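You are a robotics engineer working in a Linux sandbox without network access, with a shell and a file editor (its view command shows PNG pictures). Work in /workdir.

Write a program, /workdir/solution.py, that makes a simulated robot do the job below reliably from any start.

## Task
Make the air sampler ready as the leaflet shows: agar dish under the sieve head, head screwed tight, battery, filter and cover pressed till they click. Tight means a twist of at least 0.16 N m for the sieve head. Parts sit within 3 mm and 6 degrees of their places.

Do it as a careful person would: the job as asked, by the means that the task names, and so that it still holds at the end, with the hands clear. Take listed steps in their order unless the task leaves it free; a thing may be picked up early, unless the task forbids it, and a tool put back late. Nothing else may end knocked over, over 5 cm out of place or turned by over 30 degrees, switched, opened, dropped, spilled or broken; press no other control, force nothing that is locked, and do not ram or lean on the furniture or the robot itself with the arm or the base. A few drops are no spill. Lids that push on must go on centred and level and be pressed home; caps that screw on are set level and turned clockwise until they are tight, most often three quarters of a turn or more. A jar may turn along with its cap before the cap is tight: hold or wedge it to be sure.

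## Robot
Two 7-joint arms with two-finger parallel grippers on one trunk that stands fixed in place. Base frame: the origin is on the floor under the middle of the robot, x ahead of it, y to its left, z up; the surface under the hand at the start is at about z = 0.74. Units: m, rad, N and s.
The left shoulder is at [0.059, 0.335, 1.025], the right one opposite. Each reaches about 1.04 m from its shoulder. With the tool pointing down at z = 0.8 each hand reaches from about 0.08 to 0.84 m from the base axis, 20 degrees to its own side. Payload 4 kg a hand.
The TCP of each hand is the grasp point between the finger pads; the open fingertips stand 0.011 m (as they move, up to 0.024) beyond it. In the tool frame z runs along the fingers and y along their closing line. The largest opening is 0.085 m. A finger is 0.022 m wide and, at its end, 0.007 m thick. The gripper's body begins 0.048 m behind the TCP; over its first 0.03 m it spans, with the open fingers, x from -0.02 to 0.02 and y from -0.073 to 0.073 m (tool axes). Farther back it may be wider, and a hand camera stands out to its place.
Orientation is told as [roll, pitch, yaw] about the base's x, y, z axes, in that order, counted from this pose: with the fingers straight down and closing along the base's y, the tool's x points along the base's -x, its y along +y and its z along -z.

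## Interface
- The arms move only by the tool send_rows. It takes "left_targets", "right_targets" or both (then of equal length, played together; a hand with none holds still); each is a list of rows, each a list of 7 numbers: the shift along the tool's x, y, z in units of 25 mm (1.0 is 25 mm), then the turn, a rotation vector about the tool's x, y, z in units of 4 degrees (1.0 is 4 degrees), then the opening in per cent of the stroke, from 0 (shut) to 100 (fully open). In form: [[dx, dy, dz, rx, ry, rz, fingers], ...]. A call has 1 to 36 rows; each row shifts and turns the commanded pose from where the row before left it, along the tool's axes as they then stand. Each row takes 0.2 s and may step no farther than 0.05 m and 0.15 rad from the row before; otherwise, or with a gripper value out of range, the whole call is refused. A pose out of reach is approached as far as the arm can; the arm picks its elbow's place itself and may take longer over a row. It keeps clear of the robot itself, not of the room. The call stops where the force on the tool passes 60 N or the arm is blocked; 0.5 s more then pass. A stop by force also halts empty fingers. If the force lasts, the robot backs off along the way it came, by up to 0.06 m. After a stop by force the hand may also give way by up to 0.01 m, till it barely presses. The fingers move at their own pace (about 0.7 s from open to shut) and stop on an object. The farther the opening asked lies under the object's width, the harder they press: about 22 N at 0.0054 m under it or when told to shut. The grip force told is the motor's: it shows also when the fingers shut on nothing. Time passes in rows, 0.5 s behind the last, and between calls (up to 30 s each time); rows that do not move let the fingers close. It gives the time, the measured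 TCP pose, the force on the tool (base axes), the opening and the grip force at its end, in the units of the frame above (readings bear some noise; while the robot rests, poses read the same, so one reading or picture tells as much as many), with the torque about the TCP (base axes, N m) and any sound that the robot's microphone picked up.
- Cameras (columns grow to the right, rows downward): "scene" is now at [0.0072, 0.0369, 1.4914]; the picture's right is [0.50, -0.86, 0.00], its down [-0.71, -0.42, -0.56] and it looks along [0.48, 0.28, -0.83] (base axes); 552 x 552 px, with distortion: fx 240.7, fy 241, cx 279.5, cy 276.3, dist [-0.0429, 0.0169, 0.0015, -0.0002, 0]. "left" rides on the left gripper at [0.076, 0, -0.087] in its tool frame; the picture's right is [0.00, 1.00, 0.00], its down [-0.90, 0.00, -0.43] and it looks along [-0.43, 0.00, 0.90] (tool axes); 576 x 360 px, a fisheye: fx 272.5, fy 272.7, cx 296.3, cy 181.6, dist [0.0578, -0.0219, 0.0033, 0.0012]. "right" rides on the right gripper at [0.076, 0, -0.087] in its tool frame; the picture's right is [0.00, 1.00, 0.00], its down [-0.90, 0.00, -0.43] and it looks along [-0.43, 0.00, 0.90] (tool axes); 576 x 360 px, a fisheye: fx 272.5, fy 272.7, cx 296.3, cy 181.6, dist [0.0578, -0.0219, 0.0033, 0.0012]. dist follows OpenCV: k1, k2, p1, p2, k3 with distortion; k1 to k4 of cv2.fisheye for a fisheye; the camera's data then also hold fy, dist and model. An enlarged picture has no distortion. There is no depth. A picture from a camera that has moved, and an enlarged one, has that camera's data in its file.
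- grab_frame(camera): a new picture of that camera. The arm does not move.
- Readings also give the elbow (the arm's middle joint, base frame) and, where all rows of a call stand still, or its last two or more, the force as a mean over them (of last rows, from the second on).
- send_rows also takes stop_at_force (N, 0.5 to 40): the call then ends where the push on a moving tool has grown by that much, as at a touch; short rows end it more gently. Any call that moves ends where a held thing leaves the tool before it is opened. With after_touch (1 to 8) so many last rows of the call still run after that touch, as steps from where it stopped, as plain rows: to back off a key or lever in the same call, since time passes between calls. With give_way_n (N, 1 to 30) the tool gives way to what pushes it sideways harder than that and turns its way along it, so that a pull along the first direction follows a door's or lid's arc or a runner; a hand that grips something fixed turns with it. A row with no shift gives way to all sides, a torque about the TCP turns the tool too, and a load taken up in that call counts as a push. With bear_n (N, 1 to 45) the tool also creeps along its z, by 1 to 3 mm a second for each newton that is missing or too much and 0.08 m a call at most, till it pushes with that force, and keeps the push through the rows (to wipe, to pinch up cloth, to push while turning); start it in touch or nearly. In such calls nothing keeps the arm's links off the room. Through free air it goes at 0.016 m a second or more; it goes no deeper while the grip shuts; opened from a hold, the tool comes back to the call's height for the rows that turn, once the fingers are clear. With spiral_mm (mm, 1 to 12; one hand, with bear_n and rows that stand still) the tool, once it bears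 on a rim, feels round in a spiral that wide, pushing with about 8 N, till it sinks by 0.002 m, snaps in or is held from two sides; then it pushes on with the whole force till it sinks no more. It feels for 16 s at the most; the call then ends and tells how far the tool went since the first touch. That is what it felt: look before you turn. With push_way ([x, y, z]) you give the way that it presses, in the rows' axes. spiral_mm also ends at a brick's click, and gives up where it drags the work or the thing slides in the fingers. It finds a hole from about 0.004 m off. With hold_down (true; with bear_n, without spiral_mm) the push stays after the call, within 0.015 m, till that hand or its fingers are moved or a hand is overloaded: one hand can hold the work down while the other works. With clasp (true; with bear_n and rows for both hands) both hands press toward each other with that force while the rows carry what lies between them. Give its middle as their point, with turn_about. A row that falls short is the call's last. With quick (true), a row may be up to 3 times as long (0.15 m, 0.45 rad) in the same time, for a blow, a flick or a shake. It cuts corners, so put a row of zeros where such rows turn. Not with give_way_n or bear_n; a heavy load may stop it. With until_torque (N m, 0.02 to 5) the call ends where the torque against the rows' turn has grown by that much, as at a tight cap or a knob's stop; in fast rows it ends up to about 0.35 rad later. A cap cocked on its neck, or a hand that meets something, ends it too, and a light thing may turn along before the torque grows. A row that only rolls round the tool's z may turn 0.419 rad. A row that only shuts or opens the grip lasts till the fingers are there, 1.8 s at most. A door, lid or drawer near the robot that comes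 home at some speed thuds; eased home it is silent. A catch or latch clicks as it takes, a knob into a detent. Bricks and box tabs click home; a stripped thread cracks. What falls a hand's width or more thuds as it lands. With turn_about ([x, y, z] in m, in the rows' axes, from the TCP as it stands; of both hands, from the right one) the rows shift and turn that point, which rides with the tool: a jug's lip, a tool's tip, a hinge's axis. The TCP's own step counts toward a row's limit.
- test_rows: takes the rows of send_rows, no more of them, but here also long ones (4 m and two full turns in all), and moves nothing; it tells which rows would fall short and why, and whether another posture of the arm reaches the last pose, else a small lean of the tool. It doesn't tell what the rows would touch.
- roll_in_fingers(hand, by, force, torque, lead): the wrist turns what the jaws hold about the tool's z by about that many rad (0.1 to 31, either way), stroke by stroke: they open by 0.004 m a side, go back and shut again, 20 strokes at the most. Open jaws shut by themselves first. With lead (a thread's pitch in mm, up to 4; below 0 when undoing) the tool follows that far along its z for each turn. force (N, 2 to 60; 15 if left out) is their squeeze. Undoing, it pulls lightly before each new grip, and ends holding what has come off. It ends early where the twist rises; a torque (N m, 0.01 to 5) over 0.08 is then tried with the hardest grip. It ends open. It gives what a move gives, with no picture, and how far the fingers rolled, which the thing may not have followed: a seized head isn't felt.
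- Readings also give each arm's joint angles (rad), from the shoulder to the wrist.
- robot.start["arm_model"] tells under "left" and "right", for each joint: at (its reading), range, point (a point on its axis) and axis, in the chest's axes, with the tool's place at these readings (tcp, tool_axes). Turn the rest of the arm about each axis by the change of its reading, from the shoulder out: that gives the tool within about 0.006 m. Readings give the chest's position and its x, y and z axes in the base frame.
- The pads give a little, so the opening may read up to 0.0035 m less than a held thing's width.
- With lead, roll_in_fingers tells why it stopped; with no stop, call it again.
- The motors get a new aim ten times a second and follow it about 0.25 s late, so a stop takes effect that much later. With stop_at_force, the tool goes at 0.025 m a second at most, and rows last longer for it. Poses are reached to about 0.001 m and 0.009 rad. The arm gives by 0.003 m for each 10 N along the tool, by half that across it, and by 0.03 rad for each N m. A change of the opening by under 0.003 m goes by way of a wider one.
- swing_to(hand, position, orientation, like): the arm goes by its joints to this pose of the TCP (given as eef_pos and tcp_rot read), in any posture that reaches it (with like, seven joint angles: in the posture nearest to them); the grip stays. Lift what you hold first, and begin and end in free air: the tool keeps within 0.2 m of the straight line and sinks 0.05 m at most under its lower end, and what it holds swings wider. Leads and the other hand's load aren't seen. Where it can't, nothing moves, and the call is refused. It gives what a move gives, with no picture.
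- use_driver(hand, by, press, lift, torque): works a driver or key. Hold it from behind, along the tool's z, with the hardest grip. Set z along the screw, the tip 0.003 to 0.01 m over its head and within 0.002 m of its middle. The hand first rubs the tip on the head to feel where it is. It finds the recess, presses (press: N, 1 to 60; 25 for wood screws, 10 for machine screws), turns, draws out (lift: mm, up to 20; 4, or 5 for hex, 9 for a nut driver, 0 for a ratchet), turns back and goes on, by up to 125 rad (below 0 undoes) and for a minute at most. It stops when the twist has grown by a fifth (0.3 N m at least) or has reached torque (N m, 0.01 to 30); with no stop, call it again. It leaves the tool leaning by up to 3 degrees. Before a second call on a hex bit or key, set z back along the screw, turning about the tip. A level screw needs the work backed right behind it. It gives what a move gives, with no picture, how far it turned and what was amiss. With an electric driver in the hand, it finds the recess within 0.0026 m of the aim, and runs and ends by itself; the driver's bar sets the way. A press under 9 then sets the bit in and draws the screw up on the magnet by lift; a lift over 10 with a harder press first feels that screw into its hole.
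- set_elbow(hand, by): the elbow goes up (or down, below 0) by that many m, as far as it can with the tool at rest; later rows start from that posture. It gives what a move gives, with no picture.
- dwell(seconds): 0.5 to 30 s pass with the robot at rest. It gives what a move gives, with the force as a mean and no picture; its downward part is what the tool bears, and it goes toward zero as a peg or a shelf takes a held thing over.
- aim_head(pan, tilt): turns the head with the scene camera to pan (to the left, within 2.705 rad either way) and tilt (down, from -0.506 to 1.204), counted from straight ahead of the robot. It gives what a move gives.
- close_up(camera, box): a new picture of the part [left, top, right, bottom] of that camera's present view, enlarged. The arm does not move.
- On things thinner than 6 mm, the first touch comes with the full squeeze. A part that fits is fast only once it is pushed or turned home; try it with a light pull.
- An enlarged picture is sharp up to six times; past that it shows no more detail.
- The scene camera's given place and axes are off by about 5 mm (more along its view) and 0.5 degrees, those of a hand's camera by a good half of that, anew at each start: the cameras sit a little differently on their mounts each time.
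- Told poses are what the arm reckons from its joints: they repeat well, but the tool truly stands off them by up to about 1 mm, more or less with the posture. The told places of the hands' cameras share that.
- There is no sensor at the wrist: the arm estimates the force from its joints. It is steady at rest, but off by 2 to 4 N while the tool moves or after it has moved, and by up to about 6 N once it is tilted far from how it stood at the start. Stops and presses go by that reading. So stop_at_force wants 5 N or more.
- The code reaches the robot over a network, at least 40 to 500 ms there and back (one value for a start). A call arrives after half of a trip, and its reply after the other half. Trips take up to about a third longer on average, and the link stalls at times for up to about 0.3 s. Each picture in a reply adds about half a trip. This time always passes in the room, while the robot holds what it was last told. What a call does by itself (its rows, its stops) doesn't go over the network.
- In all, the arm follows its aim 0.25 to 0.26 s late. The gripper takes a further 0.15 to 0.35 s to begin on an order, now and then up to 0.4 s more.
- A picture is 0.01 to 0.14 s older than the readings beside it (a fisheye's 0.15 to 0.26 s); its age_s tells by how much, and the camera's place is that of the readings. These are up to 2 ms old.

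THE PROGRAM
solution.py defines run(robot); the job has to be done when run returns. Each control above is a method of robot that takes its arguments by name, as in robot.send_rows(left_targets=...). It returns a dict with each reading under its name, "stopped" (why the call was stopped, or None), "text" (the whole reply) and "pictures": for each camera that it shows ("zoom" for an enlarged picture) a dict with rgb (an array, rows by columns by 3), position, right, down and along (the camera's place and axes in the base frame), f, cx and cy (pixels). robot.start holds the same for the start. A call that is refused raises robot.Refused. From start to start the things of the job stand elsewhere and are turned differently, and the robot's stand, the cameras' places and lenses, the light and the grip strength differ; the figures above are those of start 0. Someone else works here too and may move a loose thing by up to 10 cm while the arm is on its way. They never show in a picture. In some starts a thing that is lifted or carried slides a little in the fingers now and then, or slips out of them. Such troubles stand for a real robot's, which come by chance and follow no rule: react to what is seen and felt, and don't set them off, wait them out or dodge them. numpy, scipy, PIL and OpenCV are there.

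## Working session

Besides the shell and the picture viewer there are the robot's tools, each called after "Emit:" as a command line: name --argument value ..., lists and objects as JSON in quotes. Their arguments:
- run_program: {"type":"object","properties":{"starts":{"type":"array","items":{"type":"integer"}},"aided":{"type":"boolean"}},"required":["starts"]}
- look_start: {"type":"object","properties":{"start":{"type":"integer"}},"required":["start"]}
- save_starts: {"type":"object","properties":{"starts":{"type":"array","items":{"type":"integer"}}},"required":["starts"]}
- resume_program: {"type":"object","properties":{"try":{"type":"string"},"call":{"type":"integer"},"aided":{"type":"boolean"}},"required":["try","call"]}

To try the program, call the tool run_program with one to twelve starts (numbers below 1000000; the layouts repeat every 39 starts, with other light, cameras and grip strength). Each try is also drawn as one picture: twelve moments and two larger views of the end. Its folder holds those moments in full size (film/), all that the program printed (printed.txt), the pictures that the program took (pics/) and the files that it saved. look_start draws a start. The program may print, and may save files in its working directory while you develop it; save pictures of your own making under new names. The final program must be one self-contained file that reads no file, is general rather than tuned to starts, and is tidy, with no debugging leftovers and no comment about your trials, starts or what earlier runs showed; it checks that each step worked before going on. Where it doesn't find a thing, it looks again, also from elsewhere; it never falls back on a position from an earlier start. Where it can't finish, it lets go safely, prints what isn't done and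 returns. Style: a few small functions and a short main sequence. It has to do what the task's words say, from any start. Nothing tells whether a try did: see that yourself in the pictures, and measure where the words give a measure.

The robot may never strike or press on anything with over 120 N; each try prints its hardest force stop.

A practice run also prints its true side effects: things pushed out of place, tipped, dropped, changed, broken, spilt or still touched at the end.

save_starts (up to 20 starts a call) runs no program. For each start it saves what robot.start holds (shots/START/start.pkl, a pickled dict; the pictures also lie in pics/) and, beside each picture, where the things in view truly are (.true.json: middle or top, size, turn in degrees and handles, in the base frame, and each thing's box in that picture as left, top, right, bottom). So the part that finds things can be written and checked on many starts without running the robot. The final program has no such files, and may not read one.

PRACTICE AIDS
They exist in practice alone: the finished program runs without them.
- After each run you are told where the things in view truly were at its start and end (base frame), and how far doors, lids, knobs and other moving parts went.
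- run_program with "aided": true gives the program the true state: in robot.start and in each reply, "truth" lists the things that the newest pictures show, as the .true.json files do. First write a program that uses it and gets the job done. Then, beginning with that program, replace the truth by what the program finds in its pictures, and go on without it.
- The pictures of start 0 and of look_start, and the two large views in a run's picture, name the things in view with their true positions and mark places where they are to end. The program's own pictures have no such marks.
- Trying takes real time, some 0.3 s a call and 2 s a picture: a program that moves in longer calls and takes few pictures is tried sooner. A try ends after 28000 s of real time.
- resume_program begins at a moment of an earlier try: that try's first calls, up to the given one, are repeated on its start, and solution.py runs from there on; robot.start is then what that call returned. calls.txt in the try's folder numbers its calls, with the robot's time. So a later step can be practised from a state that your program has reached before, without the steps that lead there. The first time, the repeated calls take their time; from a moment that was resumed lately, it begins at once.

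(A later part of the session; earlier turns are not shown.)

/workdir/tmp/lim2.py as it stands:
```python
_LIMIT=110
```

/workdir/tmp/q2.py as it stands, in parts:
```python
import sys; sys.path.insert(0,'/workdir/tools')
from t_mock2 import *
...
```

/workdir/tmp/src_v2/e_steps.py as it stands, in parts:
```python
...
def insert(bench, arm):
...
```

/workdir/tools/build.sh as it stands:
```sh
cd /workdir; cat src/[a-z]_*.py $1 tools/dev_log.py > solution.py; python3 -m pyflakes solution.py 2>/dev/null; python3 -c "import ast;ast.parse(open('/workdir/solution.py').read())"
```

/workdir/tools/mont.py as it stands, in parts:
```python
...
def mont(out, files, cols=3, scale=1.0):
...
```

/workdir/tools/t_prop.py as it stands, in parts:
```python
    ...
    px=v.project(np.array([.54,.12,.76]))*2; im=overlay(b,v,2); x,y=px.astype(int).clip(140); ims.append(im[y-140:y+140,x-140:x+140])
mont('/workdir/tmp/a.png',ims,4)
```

Emit:
run_program --starts '[228,229,200,203,206,209,212,215,218,221,224,232]'

```text
start 228: the program ran to its end; ended at 393 s after 178 calls; force stops 0; side effects: none; picture: runs/037_start228/film.png
truly, at the start (base frame, m): air sampler middle [0.649, 0.221, 0.772], turned 111.0 degrees; agar dish middle [0.43, -0.096, 0.747], turned 34.0 degrees; battery pack middle [0.799, 0.274, 0.765], turned 73.0 degrees; exhaust filter middle [0.533, 0.141, 0.764], turned -88.0 degrees; sieve head middle [0.478, -0.175, 0.756], turned 55.0 degrees; dust cover middle [0.484, -0.031, 0.753], turned 149.0 degrees; leaflet middle [0.704, -0.006, 0.887], turned -137.0 degrees
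truly, at the end (base frame, m): air sampler middle [0.649, 0.221, 0.772], turned 111.0 degrees; agar dish middle [0.631, 0.273, 0.807], turned 45.0 degrees; battery pack middle [0.673, 0.157, 0.814], turned 111.0 degrees; exhaust filter middle [0.654, 0.21, 0.814], turned -66.0 degrees; sieve head middle [0.63, 0.273, 0.808], turned 59.0 degrees; dust cover middle [0.63, 0.273, 0.831], turned 150.0 degrees
Trouble: stopped in row 5 (left hand): the held thing left the tool; the commanded pose is now the measured one
Trouble: the left hand has no clear way
The air sampler is ready.

start 229: the program ran to its end; ended at 365 s after 170 calls; force stops 0; side effects: none; picture: runs/037_start229/film.png
truly, at the start (base frame, m): air sampler middle [0.552, -0.02, 0.772], turned -127.0 degrees; agar dish middle [0.402, 0.033, 0.747], turned 72.0 degrees; battery pack middle [0.691, 0.225, 0.765], turned 135.0 degrees; exhaust filter middle [0.593, 0.141, 0.764], turned 58.0 degrees; sieve head middle [0.44, -0.158, 0.756], turned 78.0 degrees; dust cover middle [0.322, -0.112, 0.753], turned -154.0 degrees; leaflet middle [0.758, -0.033, 0.887], turned -136.0 degrees
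truly, at the end (base frame, m): air sampler middle [0.552, -0.02, 0.772], turned -127.0 degrees; agar dish middle [0.519, -0.064, 0.807], turned 76.0 degrees; battery pack middle [0.593, 0.035, 0.813], turned 53.0 degrees; exhaust filter middle [0.559, -0.01, 0.814], turned 62.0 degrees; sieve head middle [0.519, -0.064, 0.808], turned 91.0 degrees; dust cover middle [0.519, -0.064, 0.831], turned -152.0 degrees
The air sampler is ready.

start 200: the program ran to its end; ended at 499 s after 228 calls; force stops 0; side effects: none; picture: runs/037_start200/film.png
truly, at the start (base frame, m): air sampler middle [0.409, 0.281, 0.772], turned 87.0 degrees; agar dish middle [0.349, 0.074, 0.747], turned -4.0 degrees; battery pack middle [0.522, 0.55, 0.765], turned 163.0 degrees; exhaust filter middle [0.405, 0.448, 0.764], turned -88.0 degrees; sieve head middle [0.518, 0.233, 0.756], turned 123.0 degrees; dust cover middle [0.486, 0.121, 0.753], turned -105.0 degrees; leaflet middle [0.663, 0.31, 0.887], turned -90.0 degrees
truly, at the end (base frame, m): air sampler middle [0.409, 0.281, 0.772], turned 88.0 degrees; agar dish middle [0.411, 0.337, 0.807], turned -7.0 degrees; battery pack middle [0.406, 0.213, 0.814], turned 87.0 degrees; exhaust filter middle [0.408, 0.269, 0.814], turned -95.0 degrees; sieve head middle [0.411, 0.336, 0.808], turned 122.0 degrees; dust cover middle [0.411, 0.336, 0.831], turned -104.0 degrees; tin middle [0.228, 0.83, 0.748], turned -90.0 degrees; logger middle [0.158, 0.905, 0.748], turned -6.0 degrees
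Trouble: the filter is no longer where it was
Trouble: the filter is no longer where it was
Trouble: things do not stay where they were seen
Trouble: the filter is no longer where it was
The air sampler is ready.

start 203: the program ran to its end; ended at 390 s after 180 calls; force stops 0; side effects: none; picture: runs/037_start203/film.png
truly, at the start (base frame, m): air sampler middle [0.634, -0.049, 0.772], turned -167.0 degrees; agar dish middle [0.48, -0.015, 0.747], turned 140.0 degrees; battery pack middle [0.577, 0.096, 0.765], turned 102.0 degrees; exhaust filter middle [0.791, 0.065, 0.764], turned 25.0 degrees; sieve head middle [0.547, -0.232, 0.756], turned 38.0 degrees; dust cover middle [0.381, -0.265, 0.753], turned -108.0 degrees; leaflet middle [0.759, -0.179, 0.887], turned -135.0 degrees
truly, at the end (base frame, m): air sampler middle [0.634, -0.049, 0.772], turned -167.0 degrees; agar dish middle [0.581, -0.062, 0.807], turned 141.0 degrees; battery pack middle [0.7, -0.034, 0.814], turned 13.0 degrees; exhaust filter middle [0.646, -0.046, 0.814], turned 43.0 degrees; sieve head middle [0.581, -0.061, 0.808], turned 2.0 degrees; dust cover middle [0.581, -0.061, 0.831], turned -105.0 degrees
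Trouble: the filter is no longer where it was
The air sampler is ready.

start 206: the program ran to its end; ended at 436 s after 190 calls; force stops 0; side effects: none; picture: runs/037_start206/film.png
truly, at the start (base frame, m): air sampler middle [0.404, 0.378, 0.772], turned -69.0 degrees; agar dish middle [0.238, 0.179, 0.747], turned -61.0 degrees; battery pack middle [0.325, 0.561, 0.765], turned 125.0 degrees; exhaust filter middle [0.325, 0.678, 0.764], turned -51.0 degrees; sieve head middle [0.375, 0.212, 0.756], turned -45.0 degrees; dust cover middle [0.267, 0.08, 0.753], turned 70.0 degrees; leaflet middle [0.564, 0.36, 0.887], turned -90.0 degrees
truly, at the end (base frame, m): air sampler middle [0.404, 0.378, 0.772], turned -69.0 degrees; agar dish middle [0.424, 0.326, 0.807], turned -80.0 degrees; battery pack middle [0.38, 0.441, 0.813], turned 111.0 degrees; exhaust filter middle [0.4, 0.389, 0.814], turned -58.0 degrees; sieve head middle [0.423, 0.326, 0.808], turned -9.0 degrees; dust cover middle [0.423, 0.326, 0.831], turned 69.0 degrees; tin middle [0.128, 0.88, 0.748], turned -90.0 degrees; logger middle [0.058, 0.955, 0.748], turned -6.0 degrees
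truly, parts that move: sample box right lid wing turns from 90 (shut) to 0 (open) degrees: 0 at the start, 0 to 0 on the way, 0 at the end; sample box right back ear turns from 90 (shut) to 0 (open) degrees: 0 at the start, 0 to 0 on the way, 0 at the end; sample box right side turns from 90 (shut) to 0 (open) degrees: 0 at the start, 0 to 0 on the way, 0 at the end
Trouble: stopped in row 5 (left hand): the held thing left the tool; the commanded pose is now the measured one
Trouble: the left fingers did not close on the part
The air sampler is ready.

start 209: the program ran to its end; ended at 384 s after 173 calls; force stops 0; side effects: none; picture: runs/037_start209/film.png
truly, at the start (base frame, m): air sampler middle [0.319, 0.406, 0.772], turned -91.0 degrees; agar dish middle [0.3, 0.1, 0.747], turned 77.0 degrees; battery pack middle [0.276, 0.579, 0.765], turned 173.0 degrees; exhaust filter middle [0.462, 0.636, 0.764], turned -136.0 degrees; sieve head middle [0.341, 0.229, 0.756], turned -57.0 degrees; dust cover middle [0.433, 0.089, 0.753], turned -111.0 degrees; leaflet middle [0.553, 0.323, 0.887], turned -90.0 degrees
truly, at the end (base frame, m): air sampler middle [0.319, 0.406, 0.772], turned -91.0 degrees; agar dish middle [0.319, 0.351, 0.807], turned 77.0 degrees; battery pack middle [0.32, 0.474, 0.814], turned -91.0 degrees; exhaust filter middle [0.319, 0.418, 0.814], turned -137.0 degrees; sieve head middle [0.319, 0.351, 0.808], turned -49.0 degrees; dust cover middle [0.319, 0.351, 0.831], turned -166.0 degrees; tin middle [0.128, 0.83, 0.748], turned -90.0 degrees; logger middle [0.058, 0.905, 0.748], turned -6.0 degrees; desiccant middle [0.198, 0.9, 0.748], turned 7.0 degrees
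truly, parts that move: sample box right back ear turns from 90 (shut) to 0 (open) degrees: 0 at the start, 0 to 0 on the way, 0 at the end; sample box right lid wing turns from 90 (shut) to 0 (open) degrees: 0 at the start, 0 to 0 on the way, 0 at the end; sample box right side turns from 90 (shut) to 0 (open) degrees: 0 at the start, 0 to 0 on the way, 0 at the end
The air sampler is ready.

start 212: the program ran to its end; ended at 455 s after 204 calls; force stops 0; side effects: none; picture: runs/037_start212/film.png
truly, at the start (base frame, m): air sampler middle [0.685, 0.055, 0.772], turned 62.0 degrees; agar dish middle [0.315, -0.118, 0.747], turned -80.0 degrees; battery pack middle [0.664, 0.24, 0.765], turned 29.0 degrees; exhaust filter middle [0.461, 0.035, 0.764], turned -103.0 degrees; sieve head middle [0.492, -0.172, 0.756], turned 83.0 degrees; dust cover middle [0.355, -0.205, 0.753], turned -12.0 degrees; leaflet middle [0.724, -0.144, 0.887], turned -135.0 degrees
truly, at the end (base frame, m): air sampler middle [0.685, 0.055, 0.772], turned 62.0 degrees; agar dish middle [0.71, 0.103, 0.807], turned -76.0 degrees; battery pack middle [0.652, -0.004, 0.815], turned 62.0 degrees; exhaust filter middle [0.679, 0.045, 0.814], turned -153.0 degrees; sieve head middle [0.711, 0.104, 0.808], turned 79.0 degrees; dust cover middle [0.711, 0.104, 0.831], turned 118.0 degrees
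Trouble: stopped in row 6 (left hand): the held thing left the tool; the commanded pose is now the measured one
The air sampler is ready.

start 215: the program ran to its end; ended at 492 s after 203 calls; force stops 0; side effects: none; picture: runs/037_start215/film.png
truly, at the start (base frame, m): air sampler middle [0.563, -0.039, 0.772], turned 123.0 degrees; agar dish middle [0.487, -0.148, 0.747], turned 150.0 degrees; battery pack middle [0.746, 0.179, 0.765], turned -175.0 degrees; exhaust filter middle [0.65, 0.103, 0.764], turned -95.0 degrees; sieve head middle [0.713, 0.03, 0.756], turned -87.0 degrees; dust cover middle [0.458, -0.243, 0.753], turned 91.0 degrees; leaflet middle [0.717, -0.154, 0.887], turned -135.0 degrees
truly, at the end (base frame, m): air sampler middle [0.563, -0.039, 0.772], turned 123.0 degrees; agar dish middle [0.534, 0.007, 0.807], turned 155.0 degrees; battery pack middle [0.6, -0.097, 0.814], turned 123.0 degrees; exhaust filter middle [0.57, -0.049, 0.814], turned 15.0 degrees; sieve head middle [0.534, 0.007, 0.808], turned -84.0 degrees; dust cover middle [0.534, 0.007, 0.831], turned 94.0 degrees
Trouble: the filter is no longer where it was
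The air sampler is ready.

start 218: the program ran to its end; ended at 441 s after 183 calls; force stops 0; side effects: none; picture: runs/037_start218/film.png
truly, at the start (base frame, m): air sampler middle [0.563, -0.144, 0.772], turned 46.0 degrees; agar dish middle [0.417, -0.282, 0.747], turned -116.0 degrees; battery pack middle [0.693, 0.132, 0.765], turned 13.0 degrees; exhaust filter middle [0.663, -0.015, 0.764], turned 49.0 degrees; sieve head middle [0.473, -0.051, 0.756], turned 113.0 degrees; dust cover middle [0.294, -0.233, 0.753], turned -108.0 degrees; leaflet middle [0.788, -0.118, 0.887], turned -138.0 degrees
truly, at the end (base frame, m): air sampler middle [0.563, -0.144, 0.772], turned 46.0 degrees; agar dish middle [0.602, -0.104, 0.807], turned -131.0 degrees; battery pack middle [0.516, -0.192, 0.813], turned 45.0 degrees; exhaust filter middle [0.555, -0.152, 0.814], turned 45.0 degrees; sieve head middle [0.602, -0.104, 0.808], turned 110.0 degrees; dust cover middle [0.602, -0.104, 0.831], turned -104.0 degrees
The air sampler is ready.

start 221: the program ran to its end; ended at 431 s after 209 calls; force stops 0; side effects: none; picture: runs/037_start221/film.png
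truly, at the start (base frame, m): air sampler middle [0.626, 0.048, 0.772], turned -117.0 degrees; agar dish middle [0.424, -0.033, 0.747], turned -54.0 degrees; battery pack middle [0.497, 0.112, 0.765], turned 103.0 degrees; exhaust filter middle [0.73, 0.348, 0.764], turned -91.0 degrees; sieve head middle [0.515, -0.108, 0.756], turned 41.0 degrees; dust cover middle [0.342, -0.112, 0.753], turned -129.0 degrees; leaflet middle [0.724, -0.073, 0.887], turned -135.0 degrees
truly, at the end (base frame, m): air sampler middle [0.626, 0.048, 0.772], turned -117.0 degrees; agar dish middle [0.601, -0.001, 0.807], turned -52.0 degrees; battery pack middle [0.656, 0.109, 0.814], turned 63.0 degrees; exhaust filter middle [0.631, 0.059, 0.814], turned 11.0 degrees; sieve head middle [0.601, -0.001, 0.808], turned 47.0 degrees; dust cover middle [0.601, -0.001, 0.831], turned -127.0 degrees
truly, parts that move: sample box right back ear turns from 90 (shut) to 0 (open) degrees: 0 at the start, 0 to 0 on the way, 0 at the end; sample box right lid wing turns from 90 (shut) to 0 (open) degrees: 0 at the start, 0 to 0 on the way, 0 at the end; sample box right side turns from 90 (shut) to 0 (open) degrees: 0 at the start, 0 to 0 on the way, 0 at the end
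Trouble: the filter is no longer where it was
The air sampler is ready.

start 224: the program ran to its end; ended at 414 s after 186 calls; force stops 0; side effects: none; picture: runs/037_start224/film.png
truly, at the start (base frame, m): air sampler middle [0.667, 0.1, 0.772], turned -115.0 degrees; agar dish middle [0.467, -0.055, 0.747], turned 130.0 degrees; battery pack middle [0.541, -0.008, 0.765], turned -107.0 degrees; exhaust filter middle [0.733, 0.268, 0.764], turned -59.0 degrees; sieve head middle [0.604, 0.224, 0.756], turned 137.0 degrees; dust cover middle [0.496, -0.185, 0.753], turned 99.0 degrees; leaflet middle [0.759, -0.038, 0.887], turned -135.0 degrees
truly, at the end (base frame, m): air sampler middle [0.667, 0.1, 0.772], turned -115.0 degrees; agar dish middle [0.644, 0.05, 0.807], turned 131.0 degrees; battery pack middle [0.696, 0.161, 0.813], turned -115.0 degrees; exhaust filter middle [0.672, 0.111, 0.814], turned -26.0 degrees; sieve head middle [0.644, 0.05, 0.808], turned 135.0 degrees; dust cover middle [0.644, 0.05, 0.831], turned 104.0 degrees
The air sampler is ready.

start 232: the program ran to its end; ended at 370 s after 186 calls; force stops 0; side effects: none; picture: runs/037_start232/film.png
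truly, at the start (base frame, m): air sampler middle [0.65, 0.021, 0.772], turned -15.0 degrees; agar dish middle [0.804, 0.107, 0.747], turned 115.0 degrees; battery pack middle [0.735, 0.154, 0.765], turned -3.0 degrees; exhaust filter middle [0.775, 0.223, 0.764], turned 105.0 degrees; sieve head middle [0.501, -0.09, 0.756], turned -42.0 degrees; dust cover middle [0.421, -0.145, 0.753], turned -94.0 degrees; leaflet middle [0.814, -0.109, 0.887], turned -133.0 degrees
truly, at the end (base frame, m): air sampler middle [0.65, 0.021, 0.772], turned -15.0 degrees; agar dish middle [0.703, 0.006, 0.807], turned 110.0 degrees; battery pack middle [0.584, 0.038, 0.813], turned -15.0 degrees; exhaust filter middle [0.638, 0.024, 0.814], turned 108.0 degrees; sieve head middle [0.703, 0.006, 0.808], turned -46.0 degrees; dust cover middle [0.703, 0.006, 0.831], turned -135.0 degrees
The air sampler is ready.
```

```bash
cd /workdir; echo "_LIMIT=75" > tmp/lim2.py; sh tools/build.sh tmp/lim2.py
```

```text
(no output)
```

Emit:
run_program --starts '[200,203,215,221]' --aided true

```text
start 200: the program ran to its end; ended at 160 s after 75 calls; force stops 0; side effects: sampler dish is still touched; picture: runs/038_start200/film.png
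truly, at the start (base frame, m): air sampler middle [0.409, 0.281, 0.772], turned 87.0 degrees; agar dish middle [0.349, 0.074, 0.747], turned -4.0 degrees; battery pack middle [0.522, 0.55, 0.765], turned 163.0 degrees; exhaust filter middle [0.405, 0.448, 0.764], turned -88.0 degrees; sieve head middle [0.518, 0.233, 0.756], turned 123.0 degrees; dust cover middle [0.486, 0.121, 0.753], turned -105.0 degrees; leaflet middle [0.663, 0.31, 0.887], turned -90.0 degrees
truly, at the end (base frame, m): air sampler middle [0.409, 0.281, 0.772], turned 87.0 degrees; agar dish middle [0.411, 0.336, 0.882], turned 5.0 degrees; battery pack middle [0.406, 0.213, 0.814], turned 87.0 degrees; exhaust filter middle [0.408, 0.269, 0.814], turned -41.0 degrees; sieve head middle [0.518, 0.233, 0.756], turned 123.0 degrees; dust cover middle [0.486, 0.121, 0.753], turned -105.0 degrees; leaflet middle [0.663, 0.31, 0.887], turned -90.0 degrees
[28] Trouble: stopped in row 5 (left hand): the held thing left the tool; the commanded pose is now the measured one
[76] dev call limit

start 203: the program ran to its end; ended at 153 s after 75 calls; force stops 0; side effects: none; picture: runs/038_start203/film.png
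truly, at the start (base frame, m): air sampler middle [0.634, -0.049, 0.772], turned -167.0 degrees; agar dish middle [0.48, -0.015, 0.747], turned 140.0 degrees; battery pack middle [0.577, 0.096, 0.765], turned 102.0 degrees; exhaust filter middle [0.791, 0.065, 0.764], turned 25.0 degrees; sieve head middle [0.547, -0.232, 0.756], turned 38.0 degrees; dust cover middle [0.381, -0.265, 0.753], turned -108.0 degrees; leaflet middle [0.759, -0.179, 0.887], turned -135.0 degrees
truly, at the end (base frame, m): air sampler middle [0.634, -0.049, 0.772], turned -167.0 degrees; agar dish middle [0.581, -0.062, 0.807], turned 141.0 degrees; battery pack middle [0.7, -0.034, 0.814], turned 13.0 degrees; exhaust filter middle [0.646, -0.046, 0.814], turned 29.0 degrees; sieve head middle [0.547, -0.232, 0.756], turned 38.0 degrees; dust cover middle [0.381, -0.265, 0.753], turned -108.0 degrees; leaflet middle [0.759, -0.179, 0.887], turned -135.0 degrees
[76] dev call limit

start 215: the program ran to its end; ended at 174 s after 75 calls; force stops 0; side effects: none; picture: runs/038_start215/film.png
truly, at the start (base frame, m): air sampler middle [0.563, -0.039, 0.772], turned 123.0 degrees; agar dish middle [0.487, -0.148, 0.747], turned 150.0 degrees; battery pack middle [0.746, 0.179, 0.765], turned -175.0 degrees; exhaust filter middle [0.65, 0.103, 0.764], turned -95.0 degrees; sieve head middle [0.713, 0.03, 0.756], turned -87.0 degrees; dust cover middle [0.458, -0.243, 0.753], turned 91.0 degrees; leaflet middle [0.717, -0.154, 0.887], turned -135.0 degrees
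truly, at the end (base frame, m): air sampler middle [0.563, -0.039, 0.772], turned 123.0 degrees; agar dish middle [0.534, 0.007, 0.807], turned 152.0 degrees; battery pack middle [0.6, -0.097, 0.814], turned 122.0 degrees; exhaust filter middle [0.57, -0.049, 0.814], turned -93.0 degrees; sieve head middle [0.713, 0.03, 0.756], turned -87.0 degrees; dust cover middle [0.458, -0.243, 0.753], turned 91.0 degrees; leaflet middle [0.717, -0.154, 0.887], turned -135.0 degrees
[76] dev call limit

start 221: the program ran to its end; ended at 151 s after 75 calls; force stops 0; side effects: sampler dish is still touched; picture: runs/038_start221/film.png
truly, at the start (base frame, m): air sampler middle [0.626, 0.048, 0.772], turned -117.0 degrees; agar dish middle [0.424, -0.033, 0.747], turned -54.0 degrees; battery pack middle [0.497, 0.112, 0.765], turned 103.0 degrees; exhaust filter middle [0.73, 0.348, 0.764], turned -91.0 degrees; sieve head middle [0.515, -0.108, 0.756], turned 41.0 degrees; dust cover middle [0.342, -0.112, 0.753], turned -129.0 degrees; leaflet middle [0.724, -0.073, 0.887], turned -135.0 degrees
truly, at the end (base frame, m): air sampler middle [0.626, 0.048, 0.772], turned -117.0 degrees; agar dish middle [0.602, -0.002, 0.882], turned -49.0 degrees; battery pack middle [0.656, 0.109, 0.813], turned 63.0 degrees; exhaust filter middle [0.631, 0.059, 0.814], turned -96.0 degrees; sieve head middle [0.515, -0.108, 0.756], turned 41.0 degrees; dust cover middle [0.342, -0.112, 0.753], turned -129.0 degrees; leaflet middle [0.724, -0.073, 0.887], turned -135.0 degrees
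truly, parts that move: sample box right back ear turns from 90 (shut) to 0 (open) degrees: 0 at the start, 0 to 0 on the way, 0 at the end; sample box right lid wing turns from 90 (shut) to 0 (open) degrees: 0 at the start, 0 to 0 on the way, 0 at the end; sample box right side turns from 90 (shut) to 0 (open) degrees: 0 at the start, 0 to 0 on the way, 0 at the end
[60] Trouble: the left fingers did not close on the part
[76] dev call limit
```

```bash
cd /workdir; cp tmp/final_v2.py solution.py; for s in 200 203 215 221; do echo == $s; grep -E "filter|PRINT" runs/038_start$s/notes.txt | cut -c1-190 | head -50; done
```

```text
== 200
[13 28]   sighting filter 0.7564 0.8049 <406.0 442.2 740.0 | -0.0 -0.0 0.0> MISS [ 1.  -5.8  0.5] tilt 0
[19 44]   local filter 0.8222 <405.0 448.2 740.0 | -0.1 -0.0 0.0> MISS [-0.1  0.2  0.5] tilt 0
[21 52]   local filter 0.7439 <404.8 447.9 740.0 | -0.3 -0.0 0.0> MISS [-0.2 -0.1  0.5] tilt 0
[23 57]   local filter 0.7419 <405.4 448.3 740.0 | -0.2 -0.0 -0.0> MISS [0.4 0.3 0.5] tilt 0
[23 57]   sighting filter 0.6498 0.7312 <405.5 448.3 740.1 | 0.2 -0.0 -0.0> MISS [0.5 0.3 0.6] tilt 0
[23 57]   sighting filter 0.6194 0.5865 <399.9 440.3 789.1 | 0.1 -0.0 0.0> MISS [-5.1 -7.7  0.6] tilt 0
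[28 71] PRINT Trouble: stopped in row 5 (left hand): the held thing left the tool; the commanded pose is now the measured one
[31 74]   local filter 0.9184 <405.1 447.5 740.0 | -0.2 -0.0 -0.0> MISS [ 0.1 -0.5  0.5] tilt 0
[33 79]   local filter 0.7021 <405.3 448.0 740.0 | -0.1 -0.0 -0.0> MISS [ 0.3 -0.   0.5] tilt 0
[33 79]   sighting filter 0.6645 0.7021 <405.4 448.0 740.1 | 0.0 -0.0 -0.0> MISS [0.4 0.  0.6] tilt 0
[33 79]   sighting filter 0.6371 0.625 <399.6 440.0 789.1 | -0.0 -0.0 -0.0> MISS [-5.4 -8.   0.6] tilt 0
[40 96]   local filter 0.7708 <405.6 448.4 740.0 | -0.3 -0.0 -0.0> MISS [0.6 0.4 0.5] tilt 0
[49 112] plan take the filter 0.1439 left <405.6 448.4 785.7 | 179.7 0.0 0.0> 0.032 0.048
[51 116]   local filter 0.8119 <405.3 447.3 740.0 | -0.3 0.0 -0.0> MISS [ 0.3 -0.7  0.5] tilt 0
[51 116] plan take the filter 0.1302 left <405.3 447.3 785.7 | 179.7 -0.0 0.0> 0.032 0.048
[53 119]   local filter 0.8793 <405.2 447.9 740.0 | 0.8 0.0 -0.0> MISS [ 0.2 -0.1  0.5] tilt 0
[56 126] plan put the filter in 0.1674 left <409.1 269.4 834.4 | -132.3 -0.0 0.2>
[58 128] plan put the filter in 0.09178 left <409.6 270.3 834.4 | -132.2 -0.0 0.2>
[59 128] plan put the filter in 0.05751 left <410.0 270.8 835.1 | -132.2 -0.1 -0.1>
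[62 134] plan put the filter in 0.06289 left <409.3 270.4 835.1 | -132.3 -0.0 -0.1>
[66 141]   seat filter 0.8444 <-0.7 1.0 -0.9 | 0.0 0.4 1.0> MISS [ 0.5 -0.3 -0.5] tilt 0
[66 141]   seat score filter 0.7615
[76 159] PRINT dev call limit
== 203
[13 26]   sighting filter 0.7576 0.8293 <781.4 73.4 740.0 | -0.0 -0.0 0.0> MISS [-9.6  8.4  0.5] tilt 0
[21 52]   local filter 0.8108 <789.9 64.3 740.1 | -0.0 -0.0 -0.0> MISS [-1.1 -0.7  0.6] tilt 0
[28 65]   local filter 0.792 <791.3 65.0 740.1 | -0.3 -0.0 0.0> MISS [ 0.2 -0.   0.6] tilt 0
[28 65]   sighting filter 0.7155 0.792 <791.2 65.0 740.1 | -0.3 -0.0 0.0> MISS [ 0.2 -0.   0.6] tilt 0
[28 65]   sighting filter 0.8479 0.6306 <793.1 69.5 789.2 | 0.1 0.0 0.0> MISS [2.1 4.5 0.7] tilt 0
[37 80] plan take the filter 1.232 left <787.0 66.5 788.2 | 159.7 22.0 -0.0> 0.032 0.048
[43 101]   local filter 0.8675 <791.6 63.1 740.1 | -0.6 -0.0 0.0> MISS [ 0.6 -1.9  0.6] tilt 0
[43 101] plan take the filter 0.9494 left <787.4 64.6 788.2 | 159.4 22.0 -0.0> 0.032 0.048
[45 104]   local filter 0.8814 <790.7 64.6 740.1 | -0.7 0.0 0.0> MISS [-0.3 -0.4  0.6] tilt 0
[48 110] plan put the filter in 0.05708 left <642.4 -47.4 836.9 | 162.1 22.3 -0.3>
[50 112] plan put the filter in 0.04164 left <640.7 -46.5 836.8 | 162.4 22.3 -0.2>
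[51 112] plan put the filter in 0.03521 left <640.8 -46.5 837.1 | 162.5 22.3 -0.2>
[54 118] plan put the filter in 0.01458 left <642.0 -45.4 838.4 | 162.7 22.5 -0.2>
[59 127]   seat filter 0.8634 <0.8 -0.4 0.2 | -0.0 -1.1 -0.6> MISS [-0.5 -1.2  0.7] tilt 0
[59 127]   seat score filter 0.9294
[76 153] PRINT dev call limit
== 215
[13 26]   sighting filter 0.7018 0.8605 <637.6 95.3 740.0 | 0.0 -0.0 0.0> MISS [-12.4  -7.7   0.5] tilt 0
[19 44]   local filter 0.2022 <640.0 97.5 740.0 | 0.1 -0.0 -0.0> MISS [-10.   -5.5   0.5] tilt 0
[19 44]   sighting filter 0.8037 0.8478 <651.4 103.3 740.0 | -0.0 -0.0 0.0> MISS [1.4 0.3 0.5] tilt 0
[19 44]   sighting filter 0.8369 0.7456 <656.6 103.5 789.0 | -0.2 -0.0 -0.0> MISS [6.6 0.5 0.5] tilt 0
[24 62]   local filter 0.8061 <651.2 103.7 740.0 | -0.2 -0.0 0.0> MISS [1.2 0.7 0.5] tilt 0
[40 97] plan take the filter 0.162 left <651.2 103.7 785.7 | 139.8 0.0 -0.0> 0.032 0.048
[42 103]   local filter 0.6667 <649.8 102.9 740.0 | -0.4 -0.0 0.0> MISS [-0.2 -0.1  0.5] tilt 0
[42 103]   sighting filter 0.719 0.6566 <649.9 102.8 740.1 | -0.2 0.0 0.0> MISS [-0.1 -0.2  0.6] tilt 0
[42 103]   sighting filter 0.827 0.5968 <647.1 106.1 789.1 | 0.1 0.0 -0.0> MISS [-2.9  3.1  0.6] tilt 0
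[42 103]   seat filter 0.4746 <0.2 -0.1 -0.1 | 0.0 0.1 0.0> MISS [ -80.3 -151.8   49.5] tilt 0
[42 103] plan take the filter 0.08309 left <649.8 102.9 785.7 | 139.6 0.0 -0.0> 0.032 0.048
[44 106]   local filter 0.7885 <650.3 103.8 740.0 | -0.5 -0.0 -0.0> MISS [0.3 0.8 0.5] tilt 0
[44 106]   sighting filter 0.7498 0.7974 <650.4 103.7 740.1 | 0.3 -0.0 -0.0> MISS [0.4 0.7 0.6] tilt 0
[44 106]   seat filter 0 <-0.0 0.0 0.0 | 0.0 0.0 -0.0> MISS [ -80.3 -152.    49.6] tilt 0
[47 115] plan put the filter in 0.0756 left <570.5 -49.6 834.8 | 142.7 0.0 0.2>
[49 117] plan put the filter in 0.05903 left <571.7 -49.3 834.9 | 142.6 0.1 0.1>
[50 117] plan put the filter in 0.04166 left <571.9 -49.6 835.7 | 142.6 0.1 0.0>
[53 124] plan put the filter in 0.04957 left <571.9 -51.3 836.2 | 142.5 0.1 0.1>
[58 136]   seat filter 0.8366 <1.0 0.2 -0.9 | 0.0 0.2 0.2> MISS [-0.2 -0.2 -0.9] tilt 0
[58 136]   seat score filter 0.701
[76 173] PRINT dev call limit
== 221
[13 24]   sighting filter 0.7846 0.9565 <717.9 354.0 740.0 | -0.0 -0.0 -0.0> MISS [-12.1   6.    0.5] tilt 0
[13 24]   sighting filter 0.5112 0.6047 <792.2 380.4 755.9 | -37.9 90.0 126.8> MISS [38.5 25.9 -8.1] tilt 0
[13 24]   sighting filter 0.4858 0.5581 <787.4 392.2 755.9 | 30.5 90.0 179.8> MISS [36.3 31.7 -8.1] tilt 0
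[21 50]   local filter 0.9348 <731.9 350.1 740.0 | -0.1 0.0 -0.0> MISS [1.9 2.1 0.5] tilt 0
[28 62]   local filter 0.9059 <730.2 349.0 740.0 | 0.0 -0.0 0.0> MISS [0.2 1.  0.5] tilt 0
[37 78] plan take the filter 0.4549 left <730.2 349.0 785.7 | 60.0 -0.0 0.0> 0.032 0.048
[39 82]   local filter 0.7525 <728.6 348.4 740.0 | 0.3 -0.0 0.0> MISS [-1.4  0.4  0.5] tilt 0
[39 82]   sighting filter 0.7617 0.7525 <728.6 348.4 740.0 | 0.2 -0.0 0.0> MISS [-1.4  0.4  0.5] tilt 0
[39 82]   sighting filter 0.8401 0.619 <729.8 351.9 789.1 | 0.0 -0.0 -0.0> MISS [-0.2  3.9  0.6] tilt 0
[39 82]   seat filter 0 <0.0 0.0 0.0 | 0.0 0.0 -0.0> MISS [-100.3 -288.7   49.6] tilt 0
[39 82] plan take the filter 0.4209 left <728.6 348.4 785.7 | 60.3 -0.0 0.0> 0.032 0.048
[41 85]   local filter 0.8455 <728.9 348.3 740.0 | -2.5 -0.0 0.0> MISS [-1.2  0.3  0.5] tilt 0
[44 92] plan put the filter in 0.05598 left <629.4 58.7 835.4 | 53.3 0.2 0.3>
[46 95] plan put the filter in 0.03785 left <629.6 58.3 835.4 | 53.3 0.2 0.3>
[47 95] plan put the filter in 0.02089 left <629.2 57.9 836.7 | 53.3 0.2 -0.0>
[50 101] plan put the filter in 0.02105 left <629.3 58.1 836.5 | 53.3 0.1 -0.2>
[54 109]   seat filter 0.8304 <-1.4 -0.0 -1.1 | -0.0 1.1 -0.2> MISS [-0.7  1.3 -1.4] tilt 0
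[54 109]   seat score filter 0.9342
[60 124] PRINT Trouble: the left fingers did not close on the part
[76 150] PRINT dev call limit
```

```bash
cd /workdir/runs/037_start200; ls; ls pics | head -80; sed -n 35,110p calls.txt | cut -c1-140; cat ../../tools/mont.py
```

```text
calls.txt
film
film.png
pics
printed.txt
solution.py
000_left.json
000_left.png
000_right.json
000_right.png
000_scene.json
000_scene.png
001_scene.json
001_scene.png
005_zoom.json
005_zoom.png
008_zoom.json
008_zoom.png
012_zoom.json
012_zoom.png
015_zoom.json
015_zoom.png
016_scene.json
016_scene.png
017_zoom.json
017_zoom.png
018_scene.json
018_scene.png
019_zoom.json
019_zoom.png
024_zoom.json
024_zoom.png
027_zoom.json
027_zoom.png
030_zoom.json
030_zoom.png
033_zoom.json
033_zoom.png
040_zoom.json
040_zoom.png
041_zoom.json
041_zoom.png
045_zoom.json
045_zoom.png
051_zoom.json
051_zoom.png
054_zoom.json
054_zoom.png
056_zoom.json
056_zoom.png
064_zoom.json
064_zoom.png
067_zoom.json
067_zoom.png
070_zoom.json
070_zoom.png
077_zoom.json
077_zoom.png
080_zoom.json
080_zoom.png
082_zoom.json
082_zoom.png
085_zoom.json
085_zoom.png
087_zoom.json
087_zoom.png
092_zoom.json
092_zoom.png
095_zoom.json
095_zoom.png
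097_zoom.json
097_zoom.png
100_zoom.json
100_zoom.png
107_zoom.json
107_zoom.png
109_zoom.json
109_zoom.png
115_zoom.json
115_zoom.png
116_zoom.json
116_zoom.png
119_zoom.json
119_zoom.png
124_zoom.json
124_zoom.png
35 89.4 s send_rows
36 92.1 s send_rows
37 93.5 s send_rows
38 95.0 s send_rows
39 95.3 s close_up
40 99.2 s send_rows
41 99.5 s close_up
42 102.4 s send_rows
43 102.7 s close_up
44 105.2 s dwell
45 106.6 s send_rows
46 108.0 s send_rows
47 109.4 s dwell
48 112.2 s send_rows
49 112.6 s close_up
50 119.2 s send_rows
51 119.5 s close_up
52 126.1 s send_rows
53 126.4 s close_up
54 129.9 s dwell
55 131.4 s send_rows
56 133.0 s send_rows
57 134.3 s dwell
58 136.6 s send_rows
59 136.9 s close_up
60 143.1 s send_rows
61 143.4 s close_up
62 148.6 s send_rows
63 148.9 s close_up
64 155.0 s send_rows
65 155.3 s close_up
66 160.2 s send_rows
67 160.5 s close_up
68 166.4 s dwell
69 167.8 s dwell
70 170.0 s send_rows
71 170.3 s close_up
72 175.3 s send_rows
73 175.7 s close_up
74 181.5 s send_rows
75 181.9 s close_up
76 186.5 s send_rows
77 186.8 s close_up
78 189.7 s dwell
79 191.0 s send_rows
80 192.6 s send_rows
81 193.9 s dwell
82 196.3 s send_rows
83 196.6 s close_up
84 200.9 s send_rows
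85 201.3 s close_up
86 204.6 s send_rows
87 206.7 s send_rows
88 208.5 s send_rows
89 210.5 s send_rows
90 210.8 s close_up
91 212.9 s close_up
92 214.3 s send_rows
93 217.3 s send_rows
94 217.6 s close_up
95 222.1 s send_rows
96 224.0 s send_rows
97 225.4 s send_rows
98 225.8 s close_up
99 230.5 s send_rows
100 230.9 s close_up
101 234.2 s send_rows
102 234.5 s close_up
103 237.9 s send_rows
104 241.0 s send_rows
105 243.1 s send_rows
106 245.8 s send_rows
107 246.2 s close_up
108 247.9 s close_up
109 249.1 s send_rows
110 252.5 s send_rows
import sys, cv2, numpy as np
def mont(out, files, cols=3, scale=1.0):
    ims=[cv2.imread(f) if isinstance(f,str) else f for f in files]
    ims=[cv2.resize(i,None,fx=scale,fy=scale,interpolation=cv2.INTER_CUBIC if scale>1 else cv2.INTER_AREA) for i in ims]
    h=max(i.shape[0] for i in ims); w=max(i.shape[1] for i in ims)
    rows=(len(ims)+cols-1)//cols
    M=np.zeros((rows*h,cols*w,3),np.uint8)
    for k,i in enumerate(ims):
        r,c=divmod(k,cols); M[r*h:r*h+i.shape[0],c*w:c*w+i.shape[1]]=i
        if isinstance(files[k],str): cv2.putText(M,files[k][-32:],(c*w+3,r*h+12),0,0.4,(255,0,255),1)
    cv2.imwrite(out,M)
if __name__=='__main__':
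    mont(sys.argv[1], sys.argv[4:], int(sys.argv[2]), float(sys.argv[3]))
```

```bash
cd /workdir/runs/037_start200/pics; python3 - <<'E'
import sys; sys.path.insert(0,'/workdir/tools')
from mont import *
fs=['045','051','054','056','064','067','070','077','080','082','095','097','100','107','109']
ims=[]
for f in fs:
    im=cv2.resize(cv2.imread(f+'_zoom.png'),(380,380),interpolation=cv2.INTER_AREA); cv2.putText(im,f,(3,15),0,.6,(255,0,255),2); ims.append(im)
mont('/workdir/tmp/a.png',ims,5)
E
cat 054_zoom.json
```

```text
{"position": [0.4817, 0.4486, 0.9916], "right": [-0.0017, -1.0, -0.003], "down": [-0.9007, 0.0003, 0.4343], "along": [-0.4343, 0.0035, -0.9007], "f": 320.4, "cx": 288.5, "cy": 291.3, "age_s": 0.218}
```

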